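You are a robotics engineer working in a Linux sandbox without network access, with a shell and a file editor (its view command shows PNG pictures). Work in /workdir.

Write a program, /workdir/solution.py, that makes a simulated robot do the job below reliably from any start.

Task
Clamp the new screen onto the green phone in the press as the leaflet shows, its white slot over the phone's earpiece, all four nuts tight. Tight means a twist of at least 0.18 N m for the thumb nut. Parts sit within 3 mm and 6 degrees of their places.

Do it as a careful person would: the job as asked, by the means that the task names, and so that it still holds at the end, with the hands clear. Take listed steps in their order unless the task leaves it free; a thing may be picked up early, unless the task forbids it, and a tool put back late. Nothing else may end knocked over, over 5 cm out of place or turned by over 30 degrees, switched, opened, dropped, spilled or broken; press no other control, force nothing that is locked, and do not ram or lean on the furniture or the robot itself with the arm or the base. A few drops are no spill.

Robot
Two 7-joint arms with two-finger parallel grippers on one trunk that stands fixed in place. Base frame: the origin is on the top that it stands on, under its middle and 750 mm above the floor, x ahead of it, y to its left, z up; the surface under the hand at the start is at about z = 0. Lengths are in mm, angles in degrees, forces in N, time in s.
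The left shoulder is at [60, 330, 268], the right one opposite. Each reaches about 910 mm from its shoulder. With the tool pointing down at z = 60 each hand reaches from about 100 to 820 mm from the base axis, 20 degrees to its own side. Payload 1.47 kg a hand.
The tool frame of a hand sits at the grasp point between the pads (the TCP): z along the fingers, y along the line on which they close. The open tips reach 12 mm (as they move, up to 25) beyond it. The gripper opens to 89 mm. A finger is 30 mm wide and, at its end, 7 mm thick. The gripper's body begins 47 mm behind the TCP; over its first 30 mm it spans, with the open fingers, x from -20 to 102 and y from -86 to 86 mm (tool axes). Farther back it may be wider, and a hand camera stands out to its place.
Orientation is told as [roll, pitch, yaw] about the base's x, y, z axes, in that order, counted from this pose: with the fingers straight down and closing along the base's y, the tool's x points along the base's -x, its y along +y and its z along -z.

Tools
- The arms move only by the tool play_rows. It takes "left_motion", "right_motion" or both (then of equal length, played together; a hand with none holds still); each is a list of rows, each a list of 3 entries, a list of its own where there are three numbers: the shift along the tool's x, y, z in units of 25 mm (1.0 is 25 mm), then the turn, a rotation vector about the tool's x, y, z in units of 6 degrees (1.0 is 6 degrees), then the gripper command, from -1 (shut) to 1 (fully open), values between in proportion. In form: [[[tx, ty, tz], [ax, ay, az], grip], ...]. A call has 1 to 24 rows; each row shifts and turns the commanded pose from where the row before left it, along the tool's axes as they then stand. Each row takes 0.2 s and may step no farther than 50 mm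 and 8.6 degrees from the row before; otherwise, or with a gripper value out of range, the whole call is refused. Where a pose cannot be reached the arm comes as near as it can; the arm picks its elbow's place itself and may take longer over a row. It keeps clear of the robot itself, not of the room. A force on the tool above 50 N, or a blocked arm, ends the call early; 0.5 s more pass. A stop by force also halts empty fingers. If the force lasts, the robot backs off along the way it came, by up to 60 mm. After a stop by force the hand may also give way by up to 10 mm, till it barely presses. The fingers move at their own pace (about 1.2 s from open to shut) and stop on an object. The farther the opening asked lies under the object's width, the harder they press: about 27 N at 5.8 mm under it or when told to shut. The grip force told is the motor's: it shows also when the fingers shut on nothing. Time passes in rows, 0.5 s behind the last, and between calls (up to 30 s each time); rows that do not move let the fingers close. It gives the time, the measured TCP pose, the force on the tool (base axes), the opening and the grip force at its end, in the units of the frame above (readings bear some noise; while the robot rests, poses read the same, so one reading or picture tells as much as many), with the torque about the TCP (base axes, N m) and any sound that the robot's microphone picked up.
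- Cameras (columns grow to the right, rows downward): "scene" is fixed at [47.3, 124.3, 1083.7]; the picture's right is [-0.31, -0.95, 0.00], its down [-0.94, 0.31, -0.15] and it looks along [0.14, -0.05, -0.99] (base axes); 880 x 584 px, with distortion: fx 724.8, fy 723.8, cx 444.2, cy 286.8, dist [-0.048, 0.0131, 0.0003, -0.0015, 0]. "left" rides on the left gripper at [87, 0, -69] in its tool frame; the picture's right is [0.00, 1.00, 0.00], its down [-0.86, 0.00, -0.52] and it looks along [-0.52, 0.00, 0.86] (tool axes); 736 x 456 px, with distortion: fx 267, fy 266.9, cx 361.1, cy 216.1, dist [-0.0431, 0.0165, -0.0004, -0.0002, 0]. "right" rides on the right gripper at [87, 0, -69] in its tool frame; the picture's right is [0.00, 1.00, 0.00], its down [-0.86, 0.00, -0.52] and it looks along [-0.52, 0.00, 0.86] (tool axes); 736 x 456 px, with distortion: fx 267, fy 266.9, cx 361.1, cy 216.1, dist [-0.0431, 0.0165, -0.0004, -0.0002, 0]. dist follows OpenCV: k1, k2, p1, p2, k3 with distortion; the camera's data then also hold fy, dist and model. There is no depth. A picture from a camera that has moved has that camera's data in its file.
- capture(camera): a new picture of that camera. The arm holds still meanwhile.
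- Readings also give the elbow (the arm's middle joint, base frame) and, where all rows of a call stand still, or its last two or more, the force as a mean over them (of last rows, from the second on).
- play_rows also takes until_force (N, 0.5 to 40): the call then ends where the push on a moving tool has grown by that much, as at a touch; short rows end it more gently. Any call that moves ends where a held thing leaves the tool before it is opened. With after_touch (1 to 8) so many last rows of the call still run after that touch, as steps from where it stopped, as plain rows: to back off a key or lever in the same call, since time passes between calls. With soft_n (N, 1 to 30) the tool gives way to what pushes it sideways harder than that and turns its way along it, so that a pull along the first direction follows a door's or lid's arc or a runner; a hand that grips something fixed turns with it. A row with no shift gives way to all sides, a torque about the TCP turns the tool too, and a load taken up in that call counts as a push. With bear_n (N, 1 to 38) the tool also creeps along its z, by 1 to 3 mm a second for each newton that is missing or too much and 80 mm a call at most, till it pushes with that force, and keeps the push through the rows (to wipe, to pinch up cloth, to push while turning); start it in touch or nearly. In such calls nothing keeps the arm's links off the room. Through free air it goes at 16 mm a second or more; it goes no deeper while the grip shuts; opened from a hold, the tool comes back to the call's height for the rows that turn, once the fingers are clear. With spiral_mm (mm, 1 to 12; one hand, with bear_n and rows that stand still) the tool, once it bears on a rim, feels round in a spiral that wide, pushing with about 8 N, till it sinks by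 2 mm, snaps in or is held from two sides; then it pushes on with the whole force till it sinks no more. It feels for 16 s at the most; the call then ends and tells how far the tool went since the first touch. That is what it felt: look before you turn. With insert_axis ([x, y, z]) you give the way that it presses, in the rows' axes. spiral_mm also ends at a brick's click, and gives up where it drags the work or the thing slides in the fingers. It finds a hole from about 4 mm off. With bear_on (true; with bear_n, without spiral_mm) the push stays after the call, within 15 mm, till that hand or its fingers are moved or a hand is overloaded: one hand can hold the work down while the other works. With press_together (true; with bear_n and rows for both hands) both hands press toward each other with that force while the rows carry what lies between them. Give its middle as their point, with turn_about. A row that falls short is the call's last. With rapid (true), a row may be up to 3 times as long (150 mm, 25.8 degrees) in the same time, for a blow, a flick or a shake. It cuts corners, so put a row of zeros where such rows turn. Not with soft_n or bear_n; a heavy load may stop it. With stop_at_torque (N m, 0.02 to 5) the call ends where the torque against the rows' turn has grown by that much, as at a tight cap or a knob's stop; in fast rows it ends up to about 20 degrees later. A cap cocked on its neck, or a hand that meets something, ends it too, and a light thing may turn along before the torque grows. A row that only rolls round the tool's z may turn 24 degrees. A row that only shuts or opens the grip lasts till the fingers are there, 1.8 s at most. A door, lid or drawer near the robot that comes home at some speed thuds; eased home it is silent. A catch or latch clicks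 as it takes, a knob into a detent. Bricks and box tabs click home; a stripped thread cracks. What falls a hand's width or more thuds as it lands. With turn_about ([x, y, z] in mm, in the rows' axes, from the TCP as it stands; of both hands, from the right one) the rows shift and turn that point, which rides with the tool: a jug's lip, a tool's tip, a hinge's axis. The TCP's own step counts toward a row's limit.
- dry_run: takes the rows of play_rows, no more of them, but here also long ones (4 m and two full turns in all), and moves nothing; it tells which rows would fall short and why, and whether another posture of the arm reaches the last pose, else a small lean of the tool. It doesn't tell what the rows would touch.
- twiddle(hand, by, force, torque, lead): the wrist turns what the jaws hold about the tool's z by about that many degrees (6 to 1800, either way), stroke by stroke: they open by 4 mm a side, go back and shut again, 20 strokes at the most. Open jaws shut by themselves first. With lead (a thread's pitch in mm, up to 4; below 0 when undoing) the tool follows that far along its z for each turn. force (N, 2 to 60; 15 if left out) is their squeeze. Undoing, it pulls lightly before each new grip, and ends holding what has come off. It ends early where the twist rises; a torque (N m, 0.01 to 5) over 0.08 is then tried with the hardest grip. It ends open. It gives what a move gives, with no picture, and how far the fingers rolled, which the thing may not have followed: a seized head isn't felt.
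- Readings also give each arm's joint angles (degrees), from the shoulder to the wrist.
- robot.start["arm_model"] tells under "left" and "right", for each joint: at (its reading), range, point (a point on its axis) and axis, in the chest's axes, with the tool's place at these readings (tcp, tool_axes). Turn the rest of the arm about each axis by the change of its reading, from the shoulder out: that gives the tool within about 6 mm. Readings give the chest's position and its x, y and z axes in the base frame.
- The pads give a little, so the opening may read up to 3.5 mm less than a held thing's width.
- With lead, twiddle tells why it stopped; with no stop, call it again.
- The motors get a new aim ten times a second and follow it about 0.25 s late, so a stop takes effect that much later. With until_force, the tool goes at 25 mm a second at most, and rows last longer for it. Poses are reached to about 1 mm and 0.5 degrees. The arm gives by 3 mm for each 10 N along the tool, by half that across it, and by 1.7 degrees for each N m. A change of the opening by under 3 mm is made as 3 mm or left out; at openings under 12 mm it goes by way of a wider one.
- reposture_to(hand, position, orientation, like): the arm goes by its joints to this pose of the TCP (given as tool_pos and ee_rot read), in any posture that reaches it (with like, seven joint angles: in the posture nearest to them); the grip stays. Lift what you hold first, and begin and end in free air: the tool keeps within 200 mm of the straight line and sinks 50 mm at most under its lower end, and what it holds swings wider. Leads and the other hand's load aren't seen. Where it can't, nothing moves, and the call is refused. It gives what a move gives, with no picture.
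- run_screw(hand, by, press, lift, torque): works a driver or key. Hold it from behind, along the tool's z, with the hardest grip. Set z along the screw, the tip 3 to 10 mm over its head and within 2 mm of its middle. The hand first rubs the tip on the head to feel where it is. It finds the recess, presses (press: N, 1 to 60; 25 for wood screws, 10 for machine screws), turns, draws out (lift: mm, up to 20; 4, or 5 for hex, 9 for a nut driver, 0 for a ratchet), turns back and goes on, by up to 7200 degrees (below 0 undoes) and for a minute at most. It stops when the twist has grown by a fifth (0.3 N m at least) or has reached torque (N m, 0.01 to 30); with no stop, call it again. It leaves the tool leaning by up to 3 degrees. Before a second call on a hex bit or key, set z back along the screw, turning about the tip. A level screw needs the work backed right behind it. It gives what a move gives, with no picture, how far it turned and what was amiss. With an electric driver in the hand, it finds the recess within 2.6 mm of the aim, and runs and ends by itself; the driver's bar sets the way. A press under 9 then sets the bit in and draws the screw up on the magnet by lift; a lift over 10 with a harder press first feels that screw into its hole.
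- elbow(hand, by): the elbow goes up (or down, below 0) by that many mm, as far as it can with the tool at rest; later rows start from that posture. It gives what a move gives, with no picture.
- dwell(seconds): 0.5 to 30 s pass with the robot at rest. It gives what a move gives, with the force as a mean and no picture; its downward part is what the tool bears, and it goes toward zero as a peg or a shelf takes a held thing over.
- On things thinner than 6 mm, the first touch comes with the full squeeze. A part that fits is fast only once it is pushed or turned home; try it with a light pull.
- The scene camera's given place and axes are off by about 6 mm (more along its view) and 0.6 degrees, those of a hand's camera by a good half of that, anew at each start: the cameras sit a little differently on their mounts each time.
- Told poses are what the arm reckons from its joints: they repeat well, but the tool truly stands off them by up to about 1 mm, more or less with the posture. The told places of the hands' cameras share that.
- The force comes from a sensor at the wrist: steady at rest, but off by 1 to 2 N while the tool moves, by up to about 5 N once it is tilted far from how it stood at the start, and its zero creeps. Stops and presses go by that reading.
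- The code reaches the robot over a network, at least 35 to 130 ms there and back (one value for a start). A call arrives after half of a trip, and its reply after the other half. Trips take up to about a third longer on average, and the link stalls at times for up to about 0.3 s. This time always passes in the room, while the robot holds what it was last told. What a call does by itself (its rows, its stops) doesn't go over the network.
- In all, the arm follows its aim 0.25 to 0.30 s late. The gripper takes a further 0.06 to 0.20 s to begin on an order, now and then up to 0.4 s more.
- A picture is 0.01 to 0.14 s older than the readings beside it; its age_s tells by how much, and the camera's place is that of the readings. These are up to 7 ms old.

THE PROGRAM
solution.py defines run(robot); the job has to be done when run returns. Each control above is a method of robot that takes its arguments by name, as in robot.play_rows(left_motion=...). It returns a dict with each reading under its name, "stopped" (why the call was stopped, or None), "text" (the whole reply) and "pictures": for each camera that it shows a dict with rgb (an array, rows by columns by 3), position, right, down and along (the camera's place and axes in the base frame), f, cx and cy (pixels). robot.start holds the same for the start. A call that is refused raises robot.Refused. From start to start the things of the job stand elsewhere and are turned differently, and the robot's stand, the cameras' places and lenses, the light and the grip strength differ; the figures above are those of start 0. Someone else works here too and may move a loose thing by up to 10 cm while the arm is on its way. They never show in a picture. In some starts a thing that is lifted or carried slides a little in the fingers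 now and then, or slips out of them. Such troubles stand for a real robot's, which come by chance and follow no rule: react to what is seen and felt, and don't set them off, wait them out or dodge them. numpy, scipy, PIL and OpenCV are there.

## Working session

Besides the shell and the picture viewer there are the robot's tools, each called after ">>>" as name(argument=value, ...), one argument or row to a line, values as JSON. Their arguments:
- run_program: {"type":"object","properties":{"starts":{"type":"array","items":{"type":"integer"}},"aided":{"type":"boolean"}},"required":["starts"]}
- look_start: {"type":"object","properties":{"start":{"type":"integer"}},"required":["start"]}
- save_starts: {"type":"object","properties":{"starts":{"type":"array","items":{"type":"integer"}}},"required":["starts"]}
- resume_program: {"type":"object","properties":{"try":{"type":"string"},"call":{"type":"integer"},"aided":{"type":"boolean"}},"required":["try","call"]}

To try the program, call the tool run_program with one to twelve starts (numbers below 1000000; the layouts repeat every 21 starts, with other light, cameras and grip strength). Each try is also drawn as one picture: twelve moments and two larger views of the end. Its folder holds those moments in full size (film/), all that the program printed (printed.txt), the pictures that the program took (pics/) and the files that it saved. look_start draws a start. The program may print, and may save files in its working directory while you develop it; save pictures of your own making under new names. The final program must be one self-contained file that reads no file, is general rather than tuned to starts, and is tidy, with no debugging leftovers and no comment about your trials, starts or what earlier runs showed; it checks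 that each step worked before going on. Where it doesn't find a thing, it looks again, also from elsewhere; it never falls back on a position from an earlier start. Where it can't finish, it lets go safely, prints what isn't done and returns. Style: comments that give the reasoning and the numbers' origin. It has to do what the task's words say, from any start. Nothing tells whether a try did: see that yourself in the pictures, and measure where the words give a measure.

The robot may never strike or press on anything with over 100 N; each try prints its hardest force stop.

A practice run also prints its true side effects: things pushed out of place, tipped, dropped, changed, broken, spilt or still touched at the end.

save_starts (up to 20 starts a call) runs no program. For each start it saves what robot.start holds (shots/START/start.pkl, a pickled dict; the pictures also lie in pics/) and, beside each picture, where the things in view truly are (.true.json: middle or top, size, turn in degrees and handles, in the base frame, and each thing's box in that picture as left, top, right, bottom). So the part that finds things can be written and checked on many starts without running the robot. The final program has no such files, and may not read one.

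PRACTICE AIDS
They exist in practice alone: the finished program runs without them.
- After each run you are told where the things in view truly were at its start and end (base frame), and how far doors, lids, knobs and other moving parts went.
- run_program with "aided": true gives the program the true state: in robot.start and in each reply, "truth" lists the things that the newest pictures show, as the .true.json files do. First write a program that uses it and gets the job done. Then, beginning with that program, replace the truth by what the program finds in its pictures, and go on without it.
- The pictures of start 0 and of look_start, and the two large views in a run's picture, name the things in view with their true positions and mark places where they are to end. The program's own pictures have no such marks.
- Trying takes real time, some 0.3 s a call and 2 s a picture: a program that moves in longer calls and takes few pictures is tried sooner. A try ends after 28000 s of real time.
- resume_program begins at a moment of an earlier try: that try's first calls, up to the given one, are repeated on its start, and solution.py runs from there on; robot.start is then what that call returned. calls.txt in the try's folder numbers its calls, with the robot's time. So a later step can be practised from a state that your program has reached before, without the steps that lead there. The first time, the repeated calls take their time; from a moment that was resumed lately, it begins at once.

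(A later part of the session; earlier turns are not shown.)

```bash
cd /workdir; cat src/j_errand.py; sed -n 1,110p src/g_plans.py
```

```text
# --------------------------------------------------------------------------------------
# One part's trip.
# --------------------------------------------------------------------------------------

class Errand:
    """Fetches a part by a plan and sets it down. `held` is the part's pose in the tool frame."""

    def __init__(self, planner, plan):
        self.planner, self.bench, self.plan = planner, planner.bench, plan
        self.arm, self.part, self.kind, self.width = plan.arm, plan.part, plan.part.kind, plan.grasp.width
        self.held, self.way = inverse(plan.grasp.tool), None

    @property
    def in_hand(self):
        """The pads give, so a part reads up to 3.5 mm narrow; empty fingers go on to 8 mm under it."""
        return self.width - 4.5 < self.arm.opening < self.plan.grasp.span + 2.5 and self.arm.asked < self.width

    @property
    def goal(self):
        """The plan's goal, as the press was last seen."""
        if self.plan.seat is None:
            return self.plan.goal
        return min((pose for seat, pose in self.bench.goals(self.kind) if seat == self.plan.seat),
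                   key=lambda pose: apart(pose, self.plan.goal)[1])

    def tool_for(self, pose, lift=0.0):
        return raised(pose, lift) @ inverse(self.held)

    def height_left(self):
        return (self.arm.pose @ self.held)[2, 3] - self.goal[2, 3]

    def run(self):
        try:
            self.fetch()
            self.carry()
            self.set_down()
        except OutOfReach:
            raise
        except Setback:
            self.abandon()
            self.bench.lose(self.part)
            raise

    def fetch(self):
        bench, arm, part, onset = self.bench, self.arm, self.part, self.plan.grasp.onset
        bench.use(arm)
        arm.set_opening(self.plan.opening)
        arm.travel(backed(part.pose @ onset, HOVER), self.plan.posture, bench.room())
        bench.follow(part, arm.look(), whole=True)
        self.way = self.planner.way_for(self.plan)
        if self.way is None or not arm.can_follow([part.pose @ onset, *self.way, self.tool_for(self.goal)]):
            raise OutOfReach(f'the {arm.side} arm could not carry the {self.kind} that way')
        arm.move(backed(part.pose @ onset, 24))
        bench.follow(part, arm.look())
        arm.move(part.pose @ onset, step=4, until_force=6)
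        if self.plan.grasp.bearing:
            self.pinch_up()
        else:
            arm.set_opening(self.width - 8)
        note('grip', arm.opening - self.width, arm.reading('wrist_force'))
        if not self.in_hand:
            raise Setback(f'the fingers did not get hold of the {self.kind}')
        if self.plan.seat is not None:
            # Closing has pushed the part to the middle, so its place in the hand is measured now.
            view = arm.look()
            part.pose = frame(view.tool[:3, 1] * -(inverse(view.tool) @ part.pose @ self.plan.grasp.tool)[1, 3]) @ part.pose
            bench.follow(part, view)
            self.held = inverse(view.tool) @ part.pose

    def pinch_up(self):
        """The tool's height is known to a millimetre, which is too little for a thin part on a flat top.
        So the tips bear on the top while they close."""
        arm = self.arm
        arm.set_opening(self.width + 4)
        arm.press([arm.aim] * 8, 6)
        arm.asked = self.width - 8
        arm.press([arm.aim] * 5, 6)

    def check_grip(self):
        if not self.in_hand:
            raise Setback(f'the {self.kind} slipped out of the fingers')

    def look(self):
        """Measures the part in the fingers, and the press under it."""
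        self.check_grip()
        view = self.arm.look()
        pose, agree = fit_edges(self.kind, view.tool @ self.held, [view], (), (2, 2, 1, 4, 4, 2), (9, *CLOSE))
        slide = untwist(inverse(view.tool @ self.held) @ pose)
        note('held', slide, agree)
        # One view tells a part's place to about a mm, its height to two, and its tilt to two degrees.
        if agree < 0.25 or norm(slide[:2]) > 2.5 or abs(slide[2]) > 3 or norm(slide[3:5]) > 4:
            self.held = inverse(view.tool) @ pose
            raise Setback(f'the {self.kind} has slid in the fingers')
        if norm(slide[:2]) > 1.3:
            self.held = self.held @ shift(*slide[:2])
        self.part.pose = view.tool @ self.held
        self.bench.follow_press(view)

    def carry(self):
        self.arm.move(*self.way)
        self.check_grip()
        if self.plan.seat is not None:
            self.look()

    def lower(self, height, force, step):
        """Goes down to that height over the goal, or till something touches; tells how much height is left.

        A stop takes a quarter of a second to act, and adds 4 N for each mm of the rows' length.
        """
        self.arm.attempt(self.tool_for(self.goal, height), step=step, until_force=force)
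        note('down', untwist(inverse(self.goal) @ self.arm.pose @ self.held)[:3], self.arm.reading('wrist_force'), bool(self.arm.readings['stopped']))
        self.check_grip()
        return self.height_left()

    def feel_round(self, force, width):
        self.arm.press([self.arm.aim] * 2, force, spiral_mm=width)
        note('spiral', untwist(inverse(self.goal) @ self.arm.pose @ self.held)[:3], self.arm.readings['stopped'])

    def line_up(self):
        """Holds the part just over where it will meet the press; tells how high that is over its seat."""
        entry = ENTRY[self.kind] - SEATS[self.kind][0][2]
        self.arm.move(self.tool_for(self.goal, entry + 5), step=15)
        self.look()
        self.arm.move(self.tool_for(self.goal, entry + 1.5))
        return entry

    def drop_in(self):
        """The stops' chamfers lead a flat part in; once past them, it may drop the rest."""
        entry, gap = self.line_up(), drop_gap(self.kind)
        return any(self.lower(gap or -1.5, force, 3) < gap + 2.5 for force in (5, 10, 15)) or self.height_left() < entry - 4

    def slip_on(self):
        """The pegs and studs end in a narrow tip of 2 mm, and a part often lands on the step under it. Pushed
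        hard there, it would tilt in the fingers and jam; so it comes down gently and feels round for the way."""
        entry, gap = self.line_up(), drop_gap(self.kind)
        past, home = entry - 6, gap + 4
        for force, width in ((3, 2), (4, 3), (6, 4), (0, 0)):
            if self.height_left() < past + 1 or self.lower(past, 2, 0.7) < past + 1:
                self.lower(gap or -1.5, 5, 1.5)
            if self.height_left() < home:
                return True
            if force:
                self.feel_round(force + 2 * (self.kind != 'washer'), width)
        return False

    def screw_on(self):
        """Sets a nut on its stud and runs it down, but not home: one nut alone would tip its bar up."""
        for again in range(3):
            self.line_up()
            if self.lower(THREAD - 4, 2, 0.7) > THREAD + 0.7 or again:
                self.feel_round(3, 2)
            place = place_of(inverse(self.goal) @ self.arm.pose @ self.held)
            if norm(place[:2]) < 2.5 and place[2] > THREAD - 5 and catch_thread(self.arm, self.held) and self.in_hand:
                self.part.pose = raised(self.goal, THREAD - 1 - twiddle(self.arm, 1700, 0.06, 15)[0] * PITCH / 360)
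                return True
        return False

    def set_down(self):
        bench, arm, part, seat = self.bench, self.arm, self.part, self.plan.seat
        righted = seat is None and (tipped(part.pose) or lean_of(self.goal) > 1)
        if seat is None:
            self.lower(-1.5, 4, 3)
            part.pose, part.relays = raised(self.goal, -lowest_point(self.kind, self.goal)), part.relays + 1
        elif not {'nut': self.screw_on, 'stop': self.slip_on, 'bar': self.slip_on, 'washer': self.slip_on}.get(self.kind, self.drop_in)():
            raise Setback(f'the {self.kind} does not go into its place')
        elif self.kind != 'nut':
            part.pose = self.goal
        self.withdraw()
        if righted:
            return bench.lose(part)
        view = arm.look()
        if seat is not None:
            bench.follow_press(view)
            pose, agree = fit_edges(self.kind, part.pose, [view], bench.others(part), (1.5, 1.5, 1.5, 2, 2, 2), CLOSE)
            note('placed', untwist(inverse(part.pose) @ pose), agree)
            if agree < 0.45 or bench.seat_of(self.kind, pose) != seat:
                raise Setback(f'the {self.kind} does not sit in its place')
        if seat is None or self.kind == 'phone':
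            bench.follow(part, view, whole=True)
        part.seat = seat

    def withdraw(self):
        """Lets go and draws back; near the other arm, the robot may stop the hand short."""
        self.arm.set_opening(max(self.arm.asked, self.arm.opening + 10 if self.in_hand else self.width + 10))
        self.arm.attempt(backed(self.arm.aim, HOVER))

    def abandon(self):
        """Lays a part that is still held on the table, lets go and gets the hand clear."""
        planner, arm, part = self.planner, self.arm, self.part
        arm.aim = arm.pose
        if self.in_hand:
            height = OVER_STUDS if apart(arm.aim, self.bench.press.pose)[0] < 200 else CARRY
            free = arm.attempt(raised(arm.aim, max(height - (arm.aim @ self.held)[2, 3], 0)), step=3, until_force=12)
            part.pose = arm.aim @ self.held
            grasp = self.plan.grasp._replace(tool=inverse(self.held), onset=inverse(self.held))
            picks = {arm: [Pick(0, (), grasp, self.width, arm.joints)]}
            plan = next(filter(None, map(planner.first_workable, planner.table_plans(part, picks))), None) if free else None
            note('LAY DOWN', plan and place_of(plan.goal))
            if plan:
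                arm.attempt(*planner.way_for(plan))
            if self.in_hand:
                arm.attempt(raised(arm.aim, -5 - lowest_point(self.kind, arm.aim @ self.held)), step=3, until_force=4)
        if arm.asked < self.width:
            part.pose = arm.pose @ self.held
        self.withdraw()


# --------------------------------------------------------------------------------------
# Plans: which hand takes a part, by which grasp, and along which way it is carried.
# --------------------------------------------------------------------------------------

WIDTH = {'stop': 32, 'pad': 62, 'phone': 64, 'screen': 61, 'plate': 62, 'bar': 24, 'washer': 20, 'nut': 28}
# The parts that are stacked between the stops, and all the long flat ones.
STACK = ('pad', 'phone', 'screen', 'plate')
FLAT = (*STACK, 'bar')
# How high the fingertips are over a part's underside. The screen and the washers are so thin that
# the tips reach past them, beside the stand and the rail.
TIPS = {'stop': 4.0, 'pad': 1.5, 'phone': 1.5, 'screen': -2.7, 'plate': 2.0, 'bar': 2.5, 'washer': -1.5, 'nut': 4.0}
# The fingers close on the middle of a part's sides, or of a nut's rim.
GRIP_HEIGHT = {**{kind: height / 2 for kind, height in HEIGHT.items()}, 'nut': 11.0}
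# A carried part stays this high: over every loose thing (19 mm), and over the studs at the press.
CARRY, OVER_STUDS = 28.0, STUD_TOP + 9
# The height at which a part that comes down first meets the press: a peg, the stops or the studs.
ENTRY = {'stop': PEG_TOP, **dict.fromkeys(STACK, BASE_TOP + HEIGHT['stop']), **dict.fromkeys(('bar', 'washer', 'nut'), STUD_TOP)}
# The studs are M8, and a nut that is set on one stands this far over its seat.
PITCH, THREAD = 1.25, 8.5


class Part:
    def __init__(self, kind, pose):
        self.kind, self.pose = kind, pose
        # `fast` is for the screen that has been rubbed into its rim, and for a nut that has proved tight.
        self.seat, self.fast = None, False
        # How often it was laid down and pushed, and whether it has proved to lie so that it can't be grasped.
        self.relays, self.pushes, self.stubborn = 0, 0, False

    @property
    def thing(self):
        return SHAPES[self.kind], self.pose


# `tool` and `width` tell how a part is held, `onset` and `span` how the fingers close on it: the same, unless it swings as they do.
Grasp = collections.namedtuple('Grasp', 'tool width onset span cost plain bearing')
Pick = collections.namedtuple('Pick', 'cost key grasp opening posture')
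Plan = collections.namedtuple('Plan', 'cost key arm part grasp opening posture goal seat')


def drop_gap(kind):
    """Tips that reach past a thin part stop short of what it is laid on, and it falls the rest."""
    return {'screen': 5.0, 'washer': 2.0}.get(kind, 0.0)


def tipped(pose):
    """Whether a part lies on its side or its head; from under 40 degrees a nut falls back on its foot."""
    return pose[2, 2] < np.cos(np.radians(40))


def on_support(kind, pose):
    return kind in LEVELS and abs(pose[2, 3] - LEVELS[kind][0]) < 0.01 and lean_of(pose) < 0.1


def propped(kind, pose):
    """Whether a part has fallen on something, or leans on it."""
    return not on_support(kind, pose) and (lean_of(pose) > 2 or lowest_point(kind, pose) > 1)


def lowest_tip(tips, width):
    """The height of the fingers' lowest corner, `tips` being the pose of the point between their ends."""
    return apply(tips, at_height(oblong(30, width + 15), 0))[:, 2].min()


def pinches(kind, pose, rail_yaw, past):
    """Where the fingers can close on a part, as (x, y, yaw, width, cost, the leans allowed) in its own frame."""
    # A leaning pad holds a thin part by one corner only.
    most = 60 if HEIGHT[kind] > 10 else 30 if HEIGHT[kind] > 5 else 0
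    leans = range(-most, most + 1, 15)
    if kind == 'stop':
        # In line with an arm, from its end to the socket's outer face; across the corners; and across an
        # arm's end, where the fingers have to keep off the other arm: set back, or leaning in from outside.
        return [(-3.5, -8, 90, 32, 0, leans), (-8, -3.5, 0, 32, 0, leans),
                (-4, -4, 45, 33.9, 1, leans), (-11.5, -11.5, 135, 35.4, 1.5, leans),
                (-3.5, -27, 0, 9, 2.5, (0,)), (-27, -3.5, 90, 9, 2.5, (0,)),
                (-3.5, -19, 0, 9, 1, (45, 60)), (-19, -3.5, 90, 9, 1, (-45, -60))]
    if kind == 'screen' and not past:
        # The pads end 1.5 mm short of the tips. On a flat top only a corner of them gets down to the
        # screen's edge, as the tips are rounded there; and a corner holds it only at its middle.
        return [(0, 0, 90, WIDTH[kind], -1, (30, -30)), (0, 0, 90, WIDTH[kind], 1, (15, -15, 45, -45)),
                *((x, 0, 90, WIDTH[kind], 5 * (lean_of(pose) < 3), (0,)) for x in (0, 25, -25))]
    if kind not in ('washer', 'nut'):
        return [(x, 0, 90, WIDTH[kind], abs(x) / 12, leans) for x in (0, 10, -10, 25, -25, 42, -42, 56, -56)]
    level = np.degrees(np.arctan2(pose[2, 1], pose[2, 0])) + 90
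    if lean_of(pose) > 40:
        yaws = [level]
    elif on_support(kind, pose):
        yaws = [rail_yaw - yaw_of(pose) + 90]
    else:
        yaws = np.arange(0, 180, 30) + level * (lean_of(pose) > 4)
    return [(0, 0, yaw, WIDTH[kind], 0, leans) for yaw in yaws]


def finger_places(kind, width, lean, room):
    """Where the tips can be, as (aside, depth, cost), from a point on the part that is `room` over the floor."""
    if not lean:
        # Taken by its upper half or with the fingers set aside, a part needs less room, but may slide less before it falls.
        deep = GRIP_HEIGHT[kind] - TIPS[kind]
        return ([(0, deep, 0)] + [(0, GRIP_HEIGHT[kind] - HEIGHT[kind] / 2, 1.5)] * int(HEIGHT[kind] > 6)
                + [(aside, deep, 2) for aside in (10, -10) if kind in ('stop', 'nut', 'washer') and width > 10])
    # Leaning about the closing axis keeps the pads flat on the part, but lowers one corner of the tips. That
    # corner goes under the point, so that the point is well within the pads; or, to save room, it stays behind.
    sine, cosine = np.sin(np.radians(abs(lean))), np.cos(np.radians(lean))
    depth = min(5, room / (sine + cosine))
    return ([(np.sign(lean) * max(15 - (room - depth * cosine) / sine, 0), depth, abs(lean) / 12)] * (width > 10)
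            + [(0, 0, abs(lean) / 12 + 1)] * (kind == 'stop'))
```

```bash
cd /workdir; cat src/h_bench.py; cat src/a_geometry.py
```

```text
# --------------------------------------------------------------------------------------
# The bench: what is where, as the hands' cameras show it.
# --------------------------------------------------------------------------------------

KIT = {'press': 1, 'stop': 4, 'pad': 1, 'phone': 1, 'screen': 1, 'plate': 1, 'bar': 2, 'washer': 4, 'nut': 4}
ROUND = range(0, 360, 30)
# The leaflet's steps in their order. Each seat is (x, y, z, the yaws that are right) on the press;
# each z is the one before plus that part's height, the screen lying sunk in the phone's rim.
SEATS = {
    'stop': [(*peg, BASE_TOP, (90 * k,)) for k, peg in enumerate(PEGS)],
    'pad': [(0, 0, BASE_TOP, (0, 180))],
    'phone': [(0, 0, 20.0, (0, 180))],
    'screen': [(0, 0, 26.0, (0, 180))],
    'plate': [(0, 0, 28.0, (0, 180))],
    'bar': [(x, 0, 38.0, (90, 270)) for x in (40, -40)],
    'washer': [(*stud, 50.0, ROUND) for stud in STUDS],
    'nut': [(*stud, 54.0, ROUND) for stud in STUDS],
}
# Where the cameras look straight down from for a survey, as (x, y, the tool's yaw), 420 mm up.
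# Together they show all that the arms reach, most of it from three sides or more.
SURVEY = {'right': ((330, -20, -90), (380, -330, -90), (300, -170, 180), (370, -170, 0)),
          'left': ((330, 20, 90), (380, 330, 90), (300, 560, 180), (330, 200, 180), (370, 500, 0))}


def overhead(x, y, yaw, z):
    """The tool's pose that has its camera look straight down from that place."""
    return upright(x, y, yaw, z) @ DOWN @ turn(y=31) @ shift(*-place_of(CAMERA))


class Bench:
    def __init__(self, robot):
        readings = dict(robot.start)
        self.arms = [Arm(robot, side, readings) for side in ('right', 'left')]
        for arm, other in zip(self.arms, self.arms[::-1]):
            # From the other arm's shoulder and elbow, which bulge, the robot keeps some 35 mm more.
            arm.strangers = np.r_[POLE, np.c_[other.links.balls(other.rest_posture)[0], RADII + 35 * (np.arange(len(RADII)) > 2)]]
        feet = [(FOOT, shift(*column)) for column in COLUMNS]
        self.fixed = self.own_body = stamp(np.zeros(CELLS.shape[:2], np.float32), [(MAST, np.eye(4)), *feet])
        self.foreign = np.full_like(self.fixed, TALL)
        self.parts, self.lost, self.unseen, self.press = [], [], (), None
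        self.supports, self.rail_yaw, self.surveys = {}, 0.0, 0

    def heights(self, *without):
        return stamp(self.fixed, [*self.supports.values(), *self.others(*without)])

    def room(self, *without):
        return Room(self.heights(*without))

    def others(self, *parts):
        return [part.thing for part in self.parts if part not in parts]

    def seated(self, kind):
        return [part for part in self.parts if part.kind == kind and part.seat is not None]

    def loose(self, kind):
        return [part for part in self.parts if part.kind == kind and part.seat is None]

    def goals(self, kind):
        """The free seats of a kind, as (seat, pose) for every pose in which a part is right there."""
        if kind == 'screen':
            # It goes into the phone's rim; the slot and the earpiece are both at their part's +x end.
            return [(0, raised(phone.pose, SEATS['screen'][0][2] - SEATS['phone'][0][2])) for phone in self.seated('phone')]
        taken = [part.seat for part in self.seated(kind)]
        return [(seat, self.press.pose @ upright(x, y, yaw, z)) for seat, (x, y, z, yaws) in enumerate(SEATS[kind])
                for yaw in yaws if seat not in taken]

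    def use(self, arm):
        """Gets the other arm out of this one's way."""
        for other in self.arms:
            if other is not arm:
                other.park(self.room())

    def seat_of(self, kind, pose):
        """The free seat that a part at this pose sits in, by the task's 3 mm and 6 degrees; or None."""
        for seat, goal in self.goals(kind):
            x, y, z, *tilt, yaw = untwist(inverse(goal) @ pose)
            if (np.hypot(x, y) < 3 and -2.5 < z < 2.5 + THREAD * (kind == 'nut') and norm(tilt) < 4
                    and abs(yaw) < (16 if kind in ('washer', 'nut') else 6)):
                return seat
        return None

    def goal_under(self, part):
        """The goal that a part of the stack lies askew over, on the stops and between the studs; or None."""
        for _, goal in self.goals(part.kind) if part.kind in STACK else ():
            x, y, _, *tilt, yaw = untwist(inverse(goal) @ part.pose)
            if abs(x) < 45 and abs(y) < 17 and part.pose[2, 3] < ENTRY[part.kind] + 5 and norm(tilt) < 20 and abs(yaw) < 20:
                return goal
        return None

    def survey_views(self):
        """Views of the whole table; each survey takes them from somewhat other places than the one before."""
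        room, views, offset = self.room(), [], 40 * (self.surveys % 3)
        self.surveys += 1
        for arm in sorted(self.arms, key=lambda arm: arm.parked):
            self.use(arm)
            arm.set_opening(OPEN)
            goals = [overhead(x + offset / 2, y - offset * arm.outward, yaw, 420) for x, y, yaw in SURVEY[arm.side]]
            for goal, posture in zip(goals, arm.links.postures(goals, arm.strangers)[0]):
                with contextlib.suppress(OutOfReach):
                    arm.travel(goal, posture, room)
                    views.append(arm.look())
        return views

    def look_around(self, point, arms=None, height=150):
        """Views of a place from three sides, by the arm that gets nearest to being straight over it."""
        room, offers = self.room(), []
        shifts = lattice((-60, 0, 60, 120), (-120, -60, 0, 60, 120), (0, 70, 190))
        for arm in arms or self.arms:
            stations = []
            for side in (0, 120, 240):
                tools = np.array([upright(point[0] + x, point[1] + y, side + yaw, height + z) @ DOWN
                                  for x, y, z in shifts for yaw in (-30, 30)])
                # A view may be taken from farther off, so it needn't come as near to the other arm as a grasp may.
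                postures, strains = arm.links.postures(tools, arm.strangers + (0, 0, 0, 25))
                costs = np.where(room.clearance(tools, OPEN) > 30, 2 * strains, np.inf)
                costs += norm(tools[:, :3, 3] - (*point[:2], height)) / 25
                stations.append((costs.min(), tools[costs.argmin()], postures[costs.argmin()]))
            offers.append((sum(min(cost, 100) for cost, _, _ in stations) + 2 * arm.parked, arm, stations))
        _, arm, stations = min(offers, key=lambda offer: offer[0])
        self.use(arm)
        arm.set_opening(OPEN)
        views = []
        for cost, tool, posture in sorted(stations, key=lambda station: station[2][6]):
            with contextlib.suppress(OutOfReach):
                if cost < np.inf:
                    arm.travel(tool, posture, room)
                    views.append(arm.look())
        return views

    def first_survey(self):
        """Finds the kit and calibrates the cameras on it."""
        for arm in self.arms:
            arm.attempt(at_least(arm.aim, TALL + 75))
        views, mounts = [], [arm.mount for arm in self.arms]
        for _ in range(2):
            views += self.survey_views()
            for mount in mounts:
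                learn_wood(mount, [view for view in views if view.mount is mount])
            # The large parts show even through uncalibrated cameras, and calibrate them for the small ones.
            large = choose(candidates(('press', 'pad', 'phone', 'screen', 'plate', 'bar'), views), KIT)
            calibrate(mounts, views, large, (8, 6, 4, 3, 2, 1.5))
            found = calibrate(mounts, views, choose(candidates(KIT, views), KIT), (3, 2, 1.5))
            note('FOUND', len(found))
            if len(found) == sum(KIT.values()):
                break
        self.parts = [Part(kind, pose) for kind, pose in found]
        self.unseen = [kind for kind in KIT if len(self.loose(kind)) < KIT[kind]]
        if not self.loose('press'):
            raise Setback('the press base is nowhere to be seen')
        self.press = self.loose('press')[0]
        self.map_table(views)
        # From far off, a camera's place can't well be told from its tilt; close views of the press settle that.
        for arm in sorted(self.arms, key=lambda arm: arm.parked):
            views += self.look_around(place_of(self.press.pose), [arm], 115)
        for part, (_, pose) in zip(self.parts, calibrate(mounts, views, found, (8, 6, 4, 3, 2, 1.5))):
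            part.pose = pose

    def map_table(self, views=()):
        """Maps all that stands on the table besides the kit."""
        # The stand and the rail are wood themselves; they are known by what lies on them, and remembered.
        for screen in (part for part in self.loose('screen') if on_support('screen', part.pose)):
            self.supports.setdefault('stand', (STAND, raised(screen.pose, -screen.pose[2, 3])))
        washers = np.array([place_of(part.pose) for part in self.loose('washer') if on_support('washer', part.pose)])
        if len(washers) > 1 and 'rail' not in self.supports:
            along = np.linalg.svd(washers - washers.mean(0))[2][0]
            self.rail_yaw = np.degrees(np.arctan2(along[1], along[0]))
            self.supports['rail'] = RAIL, upright(*washers.mean(0)[:2], self.rail_yaw)
        if views:
            # What a later survey shows more than the first is only a part that isn't where it was.
            self.foreign = np.minimum(self.foreign, carve(views, self.others()))
        self.fixed = np.where(self.own_body > 0, self.own_body, wall_up(open_ends(lean_leaflets(wary(self.foreign, self.others())))))

    def lose(self, part):
        """Notes that a part is somewhere near its pose, and has to be searched for."""
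        self.parts.remove(part)
        self.lost.append(part)

    def is_ours(self, kind, point):
        """What stood at a place besides the kit from the first is another's, unless the first survey missed a part."""
        near = norm(CELLS[..., :2] - point) < WIDTH[kind] / 2
        return near.any() and np.median(self.foreign[near & (self.own_body == 0)].tolist() or 0) < (STUD_TOP if kind in self.unseen else 1)

    def sightings(self, kind, views, box, count):
        """Where the views show a part of that kind besides the known ones, as (grade, pose), best first."""
        name, others = COLOUR[kind], self.others()
        press = [part.thing for part in self.parts if part is self.press or part.seat is not None]
        alike = [part.thing for part in self.parts if COLOUR[part.kind] == name and (part.seat is None or name != 'grey')]
        for view in views:
            view.seek_colour(kind, press)
        # It lies on the table or on something known, but not on a peg or a stud.
        tops = stamp(np.zeros_like(self.fixed), others)
        ground = sample(ndimage.grey_opening(tops, 7), cells_of(grid(box, CELL))[..., ::-1], smooth=cv2.INTER_NEAREST)
        top = top_view(views, ['sought'], box, CELL, ground + HEIGHT[kind] / 2, alike)['sought']
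        places = [spot for spot in spots(top, 1 - top, box, CELL, SIZES[name]) if self.is_ours(kind, spot[1:3])][:count]
        if kind in FLAT:
            # One that hangs on the studs, or stands on its edge against them, shows best at half their height.
            top = top_view(views, ['sought'], box, CELL, 35.0, alike)['sought']
            places += [spot for spot in spots(top, 1 - top, box, CELL, (SIZES[name][0], 16))
                       if norm(spot[1:3] - place_of(self.press.pose)[:2]) < 130][:1]
        found = []
        for _, x, y, yaw in places:
            levels = np.percentile(tops[norm(CELLS[..., :2] - (x, y)) < WIDTH[kind] / 2], (10, 50, 90), method='nearest').round(1)
            levels = {*levels, *(level for level in LEVELS.get(kind, ()) if level > levels[0])}
            found.append(fit_fallen(kind, [upright(x, y, yaw, level) for level in sorted(levels)], views, others, alike))
        for _, goal in {seat: (seat, goal) for seat, goal in self.goals(kind)}.values():
            for lift in (0, 4, 8) if kind in ('washer', 'nut') else (0,):
                pose, edges = fit_facing(kind, raised(goal, lift), best_views(views, goal), others, (1, 1, 2, 0, 0, 2))
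                found.append((0.9 * edges * credit(kind, pose, best_views(views, goal), others), pose))
        note('sightings', *(np.r_[grade, place_of(pose), lean_of(pose) * np.sign(pose[2, 2])] for grade, pose in sorted(found, key=lambda entry: -entry[0])[:3]))
        return sorted(found, key=lambda entry: -entry[0])

    def look_for(self, part, point):
        """Whether a lost part is found round that point. Of a part that is there, 0.6 to 0.9 of the
        edges show in their places; of one that isn't, up to 0.3 by chance."""
        for _ in range(2):
            box = np.repeat(point[:2], 2) + (-170, 170, -170, 170)
            views = self.look_around(point)
            grade, pose = next(iter(self.sightings(part.kind, views, box, 5) if views else ()), (0, None))
            if not 0.25 < grade < 0.65 or norm(place_of(pose)[:2] - point[:2]) < 50:
                break
            point = place_of(pose)
        if grade > 0.5:
            part.pose, part.seat, part.fast = pose, self.seat_of(part.kind, pose), False
            self.parts.append(part)
            note('REFOUND', part.kind, place_of(pose), np.degrees(np.arccos(pose[2, 2])), part.seat, grade, truth(self.arms[self.arms[0].parked], part.kind, place_of(pose)))
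            self.check_neighbours(part, views)
        return grade > 0.5

    def check_neighbours(self, fallen, views):
        """A part that falls may knock the loose ones near it aside."""
        for part in [part for part in self.parts if part not in (fallen, self.press) and part.seat is None]:
            sights = [Sight(view, *part.thing, self.others(part)) for view in views]
            if norm(place_of(part.pose) - place_of(fallen.pose)) < 130 and max(sight.share for sight in sights) > 0.4:
                agree = fit_edges(part.kind, part.pose, views, self.others(part), (1, 1, 0, 0, 0, 1))[1]
                note('neighbour', part.kind, agree)
                if agree < 0.45:
                    self.lose(part)

    def search(self, part):
        """Finds a part again: round where it was last, if that is known, and then all over the table."""
        if part.pose is not None and self.look_for(part, place_of(part.pose)):
            return self.map_table()
        views = self.survey_views()
        for grade, pose in self.sightings(part.kind, views, TABLE, 10)[:3]:
            if grade > 0.05 and self.look_for(part, place_of(pose)):
                return self.map_table(views)
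        raise Setback(f'a {part.kind} is nowhere to be seen')

    def follow(self, part, view, whole=False):
        """Measures a part anew in a close view, and makes sure that it is still there. Close by the fingers and
        in their shade fewer of its edges show; which way round it lies can only be told from the whole of it."""
        spin = 0 if part.kind in ('nut', 'washer') and lean_of(part.pose) < 4 else 3
        pose, agree = fit_edges(part.kind, part.pose, [view], self.others(part), (2, 2, 0, 0, 0, spin), CLOSE)
        facing = heading(part.kind, pose, [view]) if whole else 0
        note('follow', untwist(inverse(part.pose) @ pose)[[0, 1, 5]], agree, facing)
        if agree < (0.45 if whole else 0.33) or apart(pose, part.pose)[0] > 6 or facing < -1:
            raise Setback(f'the {part.kind} is not where it was')
        part.pose = pose

    def move_press(self, pose):
        motion = pose @ inverse(self.press.pose)
        for part in self.parts:
            if part is self.press or part.seat is not None:
                part.pose = motion @ part.pose

    def follow_press(self, view):
        """Measures the press anew, by its own edges and by those of the stops, which sit on it without play."""
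        before = self.press.pose
        members = [(part, inverse(before) @ part.pose) for part in (self.press, *self.seated('stop'))]
        sights = [Sight(view, SHAPES[part.kind], part.pose, self.others(part)) for part, _ in members]
        pose = before @ twist(adjust(sights, lambda x: [(before @ twist(x) @ place, None) for _, place in members],
                                     (2, 2, 0.7, 0, 0, 1.5), CLOSE))
        agree = np.average([agreement([sight], pose @ place) for sight, (_, place) in zip(sights, members)],
                           weights=[len(sight.points) + 1e-6 for sight in sights])
        note('press', untwist(inverse(before) @ pose)[[0, 1, 5]], pose[2, 3], agree)
        if agree < 0.25:
            raise PressMoved('the press is not where it was')
        # The press stands on the table: what it seems to be off that is an error of distance along the view.
        along = view.pose[:3, 2]
        self.move_press(frame(-pose[2, 3] * along / along[2]) @ pose)

    def find_press(self):
        """Finds the press again, with all that sits on it. Its two ends are alike."""
        before = self.press.pose
        box = np.repeat(place_of(before)[:2], 2) + (-250, 250, -250, 250)
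        for grade, _, pose in candidates(('press',), self.look_around(place_of(before), height=220), box)[:1]:
            note('PRESS', grade, place_of(pose))
            self.move_press(min((pose, pose @ turn(z=180)), key=lambda pose: apart(pose, before)[1]))
"""Builds up the phone press as its leaflet shows: corner stops, pad, phone, screen, plate, bars, washers
and nuts, and then tightens the nuts crosswise.

The hands' cameras survey the table and are calibrated on the parts themselves. Each part is measured
again from close by, carried by whichever arm reaches both it and its seat (or else by way of the table),
set in by feel, and checked in a picture. A part that was moved or has slipped is searched for, and
turned back on its feet if need be.
"""
import collections
import contextlib
import functools
import itertools
import re

import cv2
import numpy as np
from scipy import ndimage
from scipy.spatial import ConvexHull
from scipy.spatial.transform import Rotation


# --------------------------------------------------------------------------------------
# Poses: 4 x 4 matrices, in mm; angles are in degrees throughout.
# --------------------------------------------------------------------------------------

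def frame(position=(0, 0, 0), axes=None):
    pose = np.eye(4)
    pose[:3, 3] = position
    if axes is not None:
        pose[:3, :3] = axes
    return pose


def shift(x=0.0, y=0.0, z=0.0):
    return frame((x, y, z))


def twist(motion):
    """A pose from six numbers: a shift and a rotation vector."""
    return frame(motion[:3], cv2.Rodrigues(np.radians(np.array(motion[3:], float)))[0])


def untwist(pose):
    return np.r_[pose[:3, 3], Rotation.from_matrix(pose[:3, :3]).as_rotvec(degrees=True)]


def turn(x=0.0, y=0.0, z=0.0):
    return twist((0, 0, 0, x, y, z))


def upright(x, y, yaw=0.0, z=0.0):
    return twist((x, y, z, 0, 0, yaw))


def inverse(pose):
    return np.linalg.inv(pose)


def nudged(pose, motion):
    """The pose shifted along the base's axes, and turned about them where it stands."""
    step = twist(motion)
    return frame(place_of(pose) + place_of(step), step[:3, :3] @ pose[:3, :3])


def tilt_up(way):
    """The least turn that makes a direction point straight up."""
    axis = np.cross(way, (0, 0, 1))
    angle = np.degrees(np.arctan2(norm(axis), way[2]))
    return turn(*angle * unit(axis)) if norm(axis) > 1e-6 else turn(x=angle)


def apply(pose, points):
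    return np.asarray(points, float) @ pose[:3, :3].T + pose[:3, 3]


def place_of(pose):
    return pose[:3, 3]


def yaw_of(pose):
    return np.degrees(np.arctan2(pose[1, 0], pose[0, 0]))


def lean_of(pose):
    """How far a pose's z axis is from the vertical, up or down."""
    return np.degrees(np.arccos(min(1.0, abs(pose[2, 2]))))


def wrap(angle, period=360.0):
    return (angle + period / 2) % period - period / 2


def norm(vectors):
    return np.linalg.norm(vectors, axis=-1)


def unit(vectors):
    return vectors / np.maximum(norm(vectors), 1e-9)[..., None]


def apart(a, b):
    """The distance and the angle between two poses."""
    step = untwist(inverse(a) @ b)
    return norm(step[:3]), norm(step[3:])


def blend(a, b, share):
    return a @ twist(share * untwist(inverse(a) @ b))


def raised(pose, by):
    return shift(z=by) @ pose


def at_least(pose, z):
    return raised(pose, max(z - pose[2, 3], 0))


def backed(tool, by):
    """A tool's pose drawn back along its fingers."""
    return tool @ shift(z=-by)


def ramp(value, zero, one):
    """A soft threshold: 0 at `zero` and beyond, 1 at `one` and beyond."""
    return np.clip((value - zero) / (one - zero), 0, 1)


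# The tool with its fingers straight down, from which the robot counts its orientation.
DOWN = turn(y=180)


def tool_pose(position, roll_pitch_yaw):
    return frame(position, Rotation.from_euler('xyz', roll_pitch_yaw, degrees=True).as_matrix()) @ DOWN


def roll_pitch_yaw(pose):
    return Rotation.from_matrix((pose @ DOWN)[:3, :3]).as_euler('xyz', degrees=True)
```

```bash
cd /workdir; cat dev/tail.py; cat dev/sum.sh dev/nt.sh; grep -n "twiddle\|NUT\|SETBACK\|DONE" runs/054_start320/notes.txt | tail -60 | cut -c1-220
```

```text
# ---- development only: logging ----
import pickle as _pickle, time as _time, traceback as _tb
_LOG = []
def _fmt(v):
    if isinstance(v, (np.ndarray, list, tuple)):
        return '[' + ' '.join(_fmt(x) for x in v) + ']'
    if isinstance(v, (float, np.floating)):
        return ('%.2f' if abs(v) < 1 else '%.1f' if abs(v) < 20 else '%.0f') % v
    return str(v)[:110]
_NOTES = []
def note(*a):
    _NOTES.append('%d ' % (len(_LOG) + _BASE) + ' '.join(_fmt(v) for v in a))
def truth(arm, name, near=None):
    ts = [t for t in arm.readings.get('truth', []) if (' ' + name) in t['name'] or name == t['name']]
    if near is not None: ts = sorted(ts, key=lambda t: norm(np.array(t['centre']) - near))[:1]
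    return [(t['centre'], t.get('tilt'), t['foot_top_z'][0]) for t in ts]
def trace():
    _NOTES.append(_tb.format_exc()); return ''

def _strip(r):
    r = dict(r)
    if r.get('pictures'):
        r['pictures'] = {c: {k: v for k, v in p.items() if k != 'rgb'} for c, p in r['pictures'].items()}
    return r
class _Rec:
    def __init__(s, robot):
        s._r, s.start, s.Refused = robot, robot.start, robot.Refused
    def __getattr__(s, name):
        def f(**k):
            try:
                r = getattr(s._r, name)(**k)
            except s.Refused as e:
                _LOG.append((name, k, str(e))); note('REFUSED', name, e); raise
            _LOG.append((name, k, _strip(r)))
            if r.get('sound') or 'sound' in r['text']: note('SOUND', r.get('sound'))
            if r.get('stopped') and 'changed by as much' not in r['stopped']: note('STOP', name, r['stopped'][15:] if r['stopped'].startswith('stopped in row') else r['stopped'])
            return r
        return f
_SNAPS = {}
def snap(b):
    n = sum(not isinstance(l[2], str) for l in _LOG) + _BASE
    _SNAPS[n] = _pickle.dumps(dict(
        readings=_strip(b.arms[0].readings), fixed=__import__('zlib').compress(b.fixed.astype(np.float16).tobytes()), rail_yaw=b.rail_yaw, foreign=__import__('zlib').compress(b.foreign.astype(np.float16).tobytes()),
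        parts=[dict(vars(p)) for p in b.parts], lost=[dict(vars(p)) for p in b.lost], supports={k: (v[0].corners, v[1]) for k, v in b.supports.items()},
        arms=[dict(mount=dict(vars(a.mount)), skew=a.skew, asked=a.asked, aim=a.aim, parked=a.parked) for a in b.arms]))
    return n
def unsnap(robot, data):
    d = _pickle.loads(data)
    robot.start = {**d['readings'], **{k: v for k, v in robot.start.items() if k != 'pictures'}}
    b = Bench(robot)
    b.fixed = np.frombuffer(__import__('zlib').decompress(d['fixed']), np.float16).astype(np.float32).reshape(-1,b.fixed.shape[1]);b.fixed=np.pad(b.fixed,((0,len(CELLS)-len(b.fixed)),(0,0)),constant_values=1000);b.foreign=np.frombuffer(__import__('zlib').decompress(d['foreign']),np.float16).astype(np.float32).reshape(b.fixed.shape) if 'foreign' in d else np.where(b.fixed>=1,np.minimum(b.fixed,TALL),0)*(b.own_body==0)
    b.rail_yaw = d['rail_yaw']
    for v in d['parts']:
        b.parts.append(Part(v['kind'], v['pose'])); vars(b.parts[-1]).update(v)
    for v in d.get('lost', ()):
        b.lost.append(Part(v['kind'], v['pose'])); vars(b.lost[-1]).update(v)
    b.press = b.loose('press')[0]
    for k, (cs, pose) in d['supports'].items():
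        b.supports[k] = (functools.reduce(Shape.solid, cs, Shape()), pose)
    for a, v in zip(b.arms, d['arms']):
        vars(a.mount).update(v.pop('mount')); vars(a).update(v)
    return b
_BASE, _DATA = 0, None
def assemble(bench):
    global Bench
    keep, Bench = Bench, lambda robot: bench
    _run(None)
#RESUME
_run = run
def run(robot):
    t = _time.process_time()
    try:
        _run(_Rec(robot)) if _DATA is None else resumed(unsnap(_Rec(robot), __import__('base64').b64decode(_DATA)))
    except Exception:
        _NOTES.append(_tb.format_exc()); print('CRASH', _tb.format_exc()[-150:])
    finally:
        if type(robot).__name__ != 'Replay':
            _pickle.dump((_strip(robot.start), _LOG), open('rec.pkl', 'wb'))
            _pickle.dump(_SNAPS, open('snaps.pkl', 'wb'))
            open('notes.txt', 'w').write('\n'.join(_NOTES) + '\ncpu %.0f\n' % (_time.process_time() - t))

# ---- fault injection: INJECT = {kind: chance that a part's first carry drops it}
INJECT = {}
#INJECT
if INJECT:
    _carry, _rng, _dropped = Errand.carry, [None], collections.Counter()
    def _faulty(self):
        if _rng[0] is None: _rng[0] = np.random.default_rng(int(abs(self.part.pose[0, 3] * 1e6 + self.arm.readings['time_s'] * 1e3)) % 2**31)
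        if (self.plan.seat is not None or 'late' not in INJECT) and _rng[0].random() < INJECT.get(self.kind, 0) and _dropped[id(self.part)] < INJECT.get('most', 1):
            _dropped[id(self.part)] += 1
            arm = self.arm; rows = arm.rows(self.way, 30.0, 8.0); k = int(_rng[0].integers(max(1, len(rows) + 1 - INJECT.get('late', 99)), len(rows) + 1))
            rows = rows[:k + 3] + [[[0, 0, 0], [0, 0, 0], 0]] * 2
            for j, row in enumerate(rows): row[2] = 2 * (self.width + 3 if j >= k - 1 else arm.asked) / OPEN - 1
            arm.play(rows); arm.aim = arm.pose; arm.play(arm.rows([arm.aim], 1, 1))
            note('DROP', self.kind, k, len(rows), place_of(arm.pose), truth(arm, self.kind, place_of(arm.pose)))
            self.check_grip()
        _carry(self)
    Errand.carry = _faulty
    if 'upto' in INJECT:
        _undone = Job.undone
        Job.undone = lambda self: (u for u in _undone(self) if list(SEATS).index(u[0]) <= INJECT['upto'])
#!/bin/bash
# sum.sh RUN [n] : setbacks and last lines of each try of that run
for d in /workdir/runs/$1_start${3:-*}; do echo "== $(basename $d) $(tail -1 $d/calls.txt | cut -d' ' -f1-3) $(tail -1 $d/notes.txt) refused $(grep -c REFUSED $d/notes.txt) $(grep -o 'DONE\|GAVE UP' $d/notes.txt)"
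awk '/ PLAN /{p=$3" "substr($4,1,1)} /SETBACK|LAY DOWN|SOUND|Error|REFOUND|50 N|blocked/{print "  ["p"] "$0}' $d/notes.txt | sed 's/SETBACK //; s/hand did not get where it should//; s/stopped in row//; s/; the commanded.*//; s/(left hand)//; s/(right hand)//' | cut -c1-125 | head -${2:-14}; done
#!/bin/bash
# nt.sh RUN from to : notes in that range of calls
awk -v a=$2 -v b=$3 '$1>=a && $1<=b' /workdir/runs/$1/notes.txt | grep -v '^    \|STOP play_rows . (.* it sank' | sed 's/stopped in row.*//; s/ 0\.00 0\.00 0\.00//' | cut -c1-140
384:616 twiddle 306 59 the twist at the wrist rose to the torque asked for
387:619 NUT 0 [-0.46 0.11] 54 0.96
388:621 STOP twiddle the twist at the wrist rose to the torque asked for
390:621 twiddle 392 57 the twist at the wrist rose to the torque asked for
393:626 NUT 2 [-2.0 -0.41] 54 0.95
394:628 STOP twiddle the twist at the wrist rose to the torque asked for
396:628 twiddle 83 59 the twist at the wrist rose to the torque asked for
399:632 NUT 1 [-0.31 0.87] 55 0.93
400:634 STOP twiddle the twist at the wrist rose to the torque asked for
402:634 twiddle 53 60 the twist at the wrist rose to the torque asked for
405:639 NUT 3 [-0.58 0.10] 55 0.91
406:641 STOP twiddle the twist at the wrist rose to the torque asked for
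408:641 twiddle 1.0 61 the twist at the wrist rose to the torque asked for
411:646 NUT 0 [-0.85 1.1] 55 0.94
413:648 twiddle 781 59 None
414:649 STOP twiddle the twist at the wrist rose to the torque asked for
416:649 twiddle 782 59 the twist at the wrist rose to the torque asked for
419:655 NUT 2 [-1.2 1.5] 54 0.93
420:657 STOP twiddle the twist at the wrist rose to the torque asked for
422:657 twiddle 10.0 60 the twist at the wrist rose to the torque asked for
425:661 NUT 1 [0.64 -0.10] 54 0.85
426:663 STOP twiddle the twist at the wrist rose to the torque asked for
428:663 twiddle 10.0 59 the twist at the wrist rose to the torque asked for
431:667 NUT 3 [0.01 -0.05] 54 0.89
432:669 STOP twiddle the twist at the wrist rose to the torque asked for
434:669 twiddle 136 57 the twist at the wrist rose to the torque asked for
437:675 NUT 0 [-0.14 0.24] 54 0.89
438:677 STOP twiddle the twist at the wrist rose to the torque asked for
440:677 twiddle 727 60 the twist at the wrist rose to the torque asked for
443:682 NUT 2 [-2.2 0.43] 56 0.87
444:684 STOP twiddle the twist at the wrist rose to the torque asked for
446:684 twiddle 1.0 61 the twist at the wrist rose to the torque asked for
449:689 NUT 1 [-0.57 -0.92] 56 0.91
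450:691 STOP twiddle the twist at the wrist rose to the torque asked for
452:691 twiddle 60 62 the twist at the wrist rose to the torque asked for
455:696 NUT 3 [-0.64 -0.03] 55 0.94
456:698 STOP twiddle the twist at the wrist rose to the torque asked for
458:698 twiddle 1.0 61 the twist at the wrist rose to the torque asked for
461:703 NUT 0 [-0.35 -0.09] 54 0.89
462:705 STOP twiddle the twist at the wrist rose to the torque asked for
464:705 twiddle 20 59 the twist at the wrist rose to the torque asked for
467:709 NUT 2 [-0.56 0.77] 56 0.87
468:711 STOP twiddle the twist at the wrist rose to the torque asked for
470:711 twiddle 143 62 the twist at the wrist rose to the torque asked for
473:715 NUT 1 [0.41 -0.49] 55 0.89
474:717 STOP twiddle the twist at the wrist rose to the torque asked for
476:717 twiddle 51 60 the twist at the wrist rose to the torque asked for
479:722 NUT 3 [0.26 -1.2] 56 0.87
480:724 STOP twiddle the twist at the wrist rose to the torque asked for
482:724 twiddle 21 60 the twist at the wrist rose to the torque asked for
485:728 NUT 0 [-0.17 0.10] 54 0.89
486:730 STOP twiddle the twist at the wrist rose to the torque asked for
488:730 twiddle 10.0 59 the twist at the wrist rose to the torque asked for
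491:734 NUT 2 [-2.2 0.71] 55 0.87
492:736 STOP twiddle the twist at the wrist rose to the torque asked for
494:736 twiddle 1.0 60 the twist at the wrist rose to the torque asked for
497:741 NUT 1 [-0.49 -0.84] 56 0.87
498:743 STOP twiddle the twist at the wrist rose to the torque asked for
500:743 twiddle 1.0 61 the twist at the wrist rose to the torque asked for
501:746 DONE
```

```bash
cd /workdir; grep -n "twiddle\|NUT\|DONE" runs/052_start316/notes.txt | tail -40 | cut -c1-260; cat src/b_shapes.py | sed -n 60,188p
```

```text
258:419 twiddle 890 61 None
259:420 twiddle 1700 57 None
274:443 twiddle 1040 60 None
275:444 twiddle 1700 58 None
297:481 twiddle 920 60 None
298:482 twiddle 1700 57 None
330:548 twiddle 970 60 None
331:549 twiddle 1700 56 None
336:554 NUT 0 [0.23 -0.26] 55 0.93
337:556 STOP twiddle the twist at the wrist rose to the torque asked for
338:556 twiddle 385 59 the twist at the wrist rose to the torque asked for
341:559 NUT 2 [0.00 0.17] 55 0.94
342:561 STOP twiddle the twist at the wrist rose to the torque asked for
343:561 twiddle 349 58 the twist at the wrist rose to the torque asked for
346:566 NUT 1 [-0.87 -0.37] 55 0.95
347:568 STOP twiddle the twist at the wrist rose to the torque asked for
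348:568 twiddle 383 59 the twist at the wrist rose to the torque asked for
351:571 NUT 3 [-0.54 -0.46] 56 0.91
352:573 STOP twiddle the twist at the wrist rose to the torque asked for
353:573 twiddle 394 59 the twist at the wrist rose to the torque asked for
356:576 NUT 0 [0.71 -0.68] 53 0.91
357:578 STOP twiddle the twist at the wrist rose to the torque asked for
358:578 twiddle 1.0 59 the twist at the wrist rose to the torque asked for
361:583 NUT 2 [-0.04 0.04] 54 0.89
362:585 STOP twiddle the twist at the wrist rose to the torque asked for
363:585 twiddle 1.0 60 the twist at the wrist rose to the torque asked for
366:590 NUT 1 [-0.76 -0.36] 53 0.91
367:592 STOP twiddle the twist at the wrist rose to the torque asked for
368:592 twiddle 1.0 59 the twist at the wrist rose to the torque asked for
371:598 NUT 3 [-0.48 -0.13] 54 0.91
372:600 STOP twiddle the twist at the wrist rose to the torque asked for
373:600 twiddle 1.0 59 the twist at the wrist rose to the torque asked for
374:602 DONE
        faces = [np.tile((0, 0, -1), (count, 1))] + sides + [np.tile((0, 0, 1), (count, 1))]
        for k, ring in enumerate(rings):
            for i in range(count):
                j = (i + 1) % count
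                if faces[k][i] @ faces[k + 1][i] < 0.99:
                    self.edge(ring[i], ring[j], faces[k][i], faces[k + 1][i])
                if k and ring[0, 2] - rings[k - 1][0, 2] > 3:
                    self.edge(rings[k - 1][j], ring[j], faces[k][i], faces[k][j],
                              faces[k][i] @ faces[k][j] < 0.5)
        return self

    def body(self, *levels):
        return self.solid(np.concatenate([at_height(*level) for level in levels])).walls(*levels)

    def block(self, outline, low, high):
        return self.body((outline, low), (outline, high))

    def mark(self, outline, z, facing=1):
        """The rim of a hole or of a patch on a face that looks up (or down)."""
        rim = at_height(outline, z)
        for a, b in zip(rim, np.roll(rim, -1, 0)):
            self.edge(a, b, (0, 0, facing), (0, 0, facing))
        return self

    def hides(self, eye, points):
        """Which of the points lie in or behind a solid, seen from `eye` (all in own axes)."""
        hidden = np.zeros(len(points), bool)
        for planes in self.planes:
            # Shrunk by 0.3 mm, so that a solid doesn't hide the edges on its own faces.
            start = planes[:, :3] @ eye + planes[:, 3] + 0.3
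            rate = (points - eye) @ planes[:, :3].T
            rate[abs(rate) < 1e-9] = 1e-9
            enter = np.where(rate < 0, -start / rate, 0).max(1)
            leave = np.where(rate > 0, -start / rate, 1).min(1)
            hidden |= np.maximum(enter, 0) < np.minimum(leave, 1)
        return hidden

    def depth(self, points):
        """How far the deepest of the points lies inside a solid (in own axes)."""
        return max(-(points @ planes[:, :3].T + planes[:, 3]).max(1).min() for planes in self.planes)


BASE_TOP, PEG_TOP, STUD_TOP = 14.0, 27.0, 64.0
CORNERS = ((1, 1), (-1, 1), (-1, -1), (1, -1))
PEGS = np.array(CORNERS) * (75.5, 40.5)
STUDS = np.array(CORNERS) * (40.0, 48.0)


def press_shape():
    shape = Shape().block(oblong(190, 130, 6), 0, BASE_TOP)
    for peg, stud in zip(PEGS, STUDS):
        shape.body((oblong(8, 8, at=peg), BASE_TOP), (oblong(8, 8, at=peg), PEG_TOP - 2),
                   (oblong(6, 6, at=peg), PEG_TOP))
        shape.body((disc(7.5, stud, 12), BASE_TOP), (disc(7.5, stud, 12), STUD_TOP - 2),
                   (disc(6, stud, 12), STUD_TOP))
    return shape


def stop_shape():
    """A square socket at the origin; its arms reach along -x and -y and are chamfered inside."""
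    def outline(inner):
        return np.array([(8, 8), (-8, 8), (-8, 1), (-24, 1), (-24, inner), (inner, inner),
                         (inner, -24), (1, -24), (1, -8), (8, -8)], float)
    shape = Shape(2.5).walls((outline(-8), 0), (outline(-8), 16.6), (outline(-5.6), 19))
    for block in (oblong(16, 16), oblong(25, 9, at=(-11.5, -3.5)), oblong(9, 25, at=(-3.5, -11.5))):
        shape.solid(np.r_[prism(block, 0, 16.6), at_height(np.where(block == -8, -5.6, block), 19)])
    return shape.mark(oblong(8.4, 8.4), 19).mark(oblong(8.4, 8.4), 0, -1)


def holed(shape, diameter, height, places=((0, 0),)):
    for at in places:
        shape.mark(disc(diameter, at, 16), height).mark(disc(diameter, at, 16), 0, -1)
    return shape


PANEL, BATTERY = oblong(104, 54, at=(-7.7, 0)), oblong(24, 14, at=(-31.7, 0))
EARPIECE, SLOT = oblong(5, 18, at=(57.7, 0)), oblong(3.2, 18, at=(57.8, 0))
SHAPES = {
    'press': press_shape(),
    'stop': stop_shape(),
    'pad': Shape().block(oblong(132, 62, 6), 0, 6),
    'phone': Shape().block(oblong(134, 64, 7), 0, 8).mark(PANEL, 6.5).mark(BATTERY, 6.5).mark(EARPIECE, 6.5),
    'screen': Shape().block(oblong(131, 61, 6), 0, 2).mark(SLOT, 2),
    'plate': Shape().block(oblong(132, 62, 6.5), 0, 10),
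    'bar': holed(Shape().block(oblong(124, 24), 0, 12), 10, 12, ((48, 0), (-48, 0))),
    'washer': holed(Shape().block(disc(20), 0, 4), 9, 4),
    'nut': holed(Shape().block(disc(16), 0, 6).block(disc(28), 6, 16), 8.8, 16),
}

HEIGHT = {kind: max(corners[:, 2].max() for corners in shape.corners) for kind, shape in SHAPES.items()}


def lowest_point(kind, pose):
    return apply(pose, np.concatenate(SHAPES[kind].corners))[:, 2].min()


def lying(kind, up):
    """A part's pose on the table with that direction of its own pointing up, its middle over the origin."""
    corners = apply(tilt_up(up), np.concatenate(SHAPES[kind].corners))
    return shift(*-corners.mean(0)[:2], -corners[:, 2].min()) @ tilt_up(up)


OPEN = 89.0


def tip_reach(opening):
    """How far the tips stand beyond the TCP: the fingers swing on links of 55 mm."""
    return np.sqrt(55 ** 2 - ((opening - 17.9) / 2) ** 2) - 29.6


def finger_sections(opening):
    """A finger's sections from its tip up, as (half width, inner y, outer y, z) at both ends."""
    y, z = opening / 2, tip_reach(opening)
    return (((15, y, y + 7.5, z), (15, y, y + 7.5, z - 7)),
            ((15, y, y + 14, z - 7), (15, y, y + 17, z - 42)),
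            ((19, y, y + 17, z - 42), (19, y, y + 36, z - 62)),
            ((19, y, y + 36, z - 62), (19, min(y, 20), y + 42, -77)))


@functools.lru_cache(maxsize=None)
def hand_shape(opening, margin=1.5):
    """What of the hand its own camera sees, grown by a margin, in the tool frame."""
    shape = Shape().solid(prism(oblong(66 + 2 * margin, 120), -140, margin - 47))
    for side in (1, -1):
        for section in finger_sections(opening):
            shape.solid(np.array([(sx * (half + margin), side * y, z + grow * margin)
                                  for (half, inner, outer, z), grow in zip(section, (1, -1))
                                  for sx in (1, -1) for y in (inner - margin, outer + margin)]))
    return shape
```

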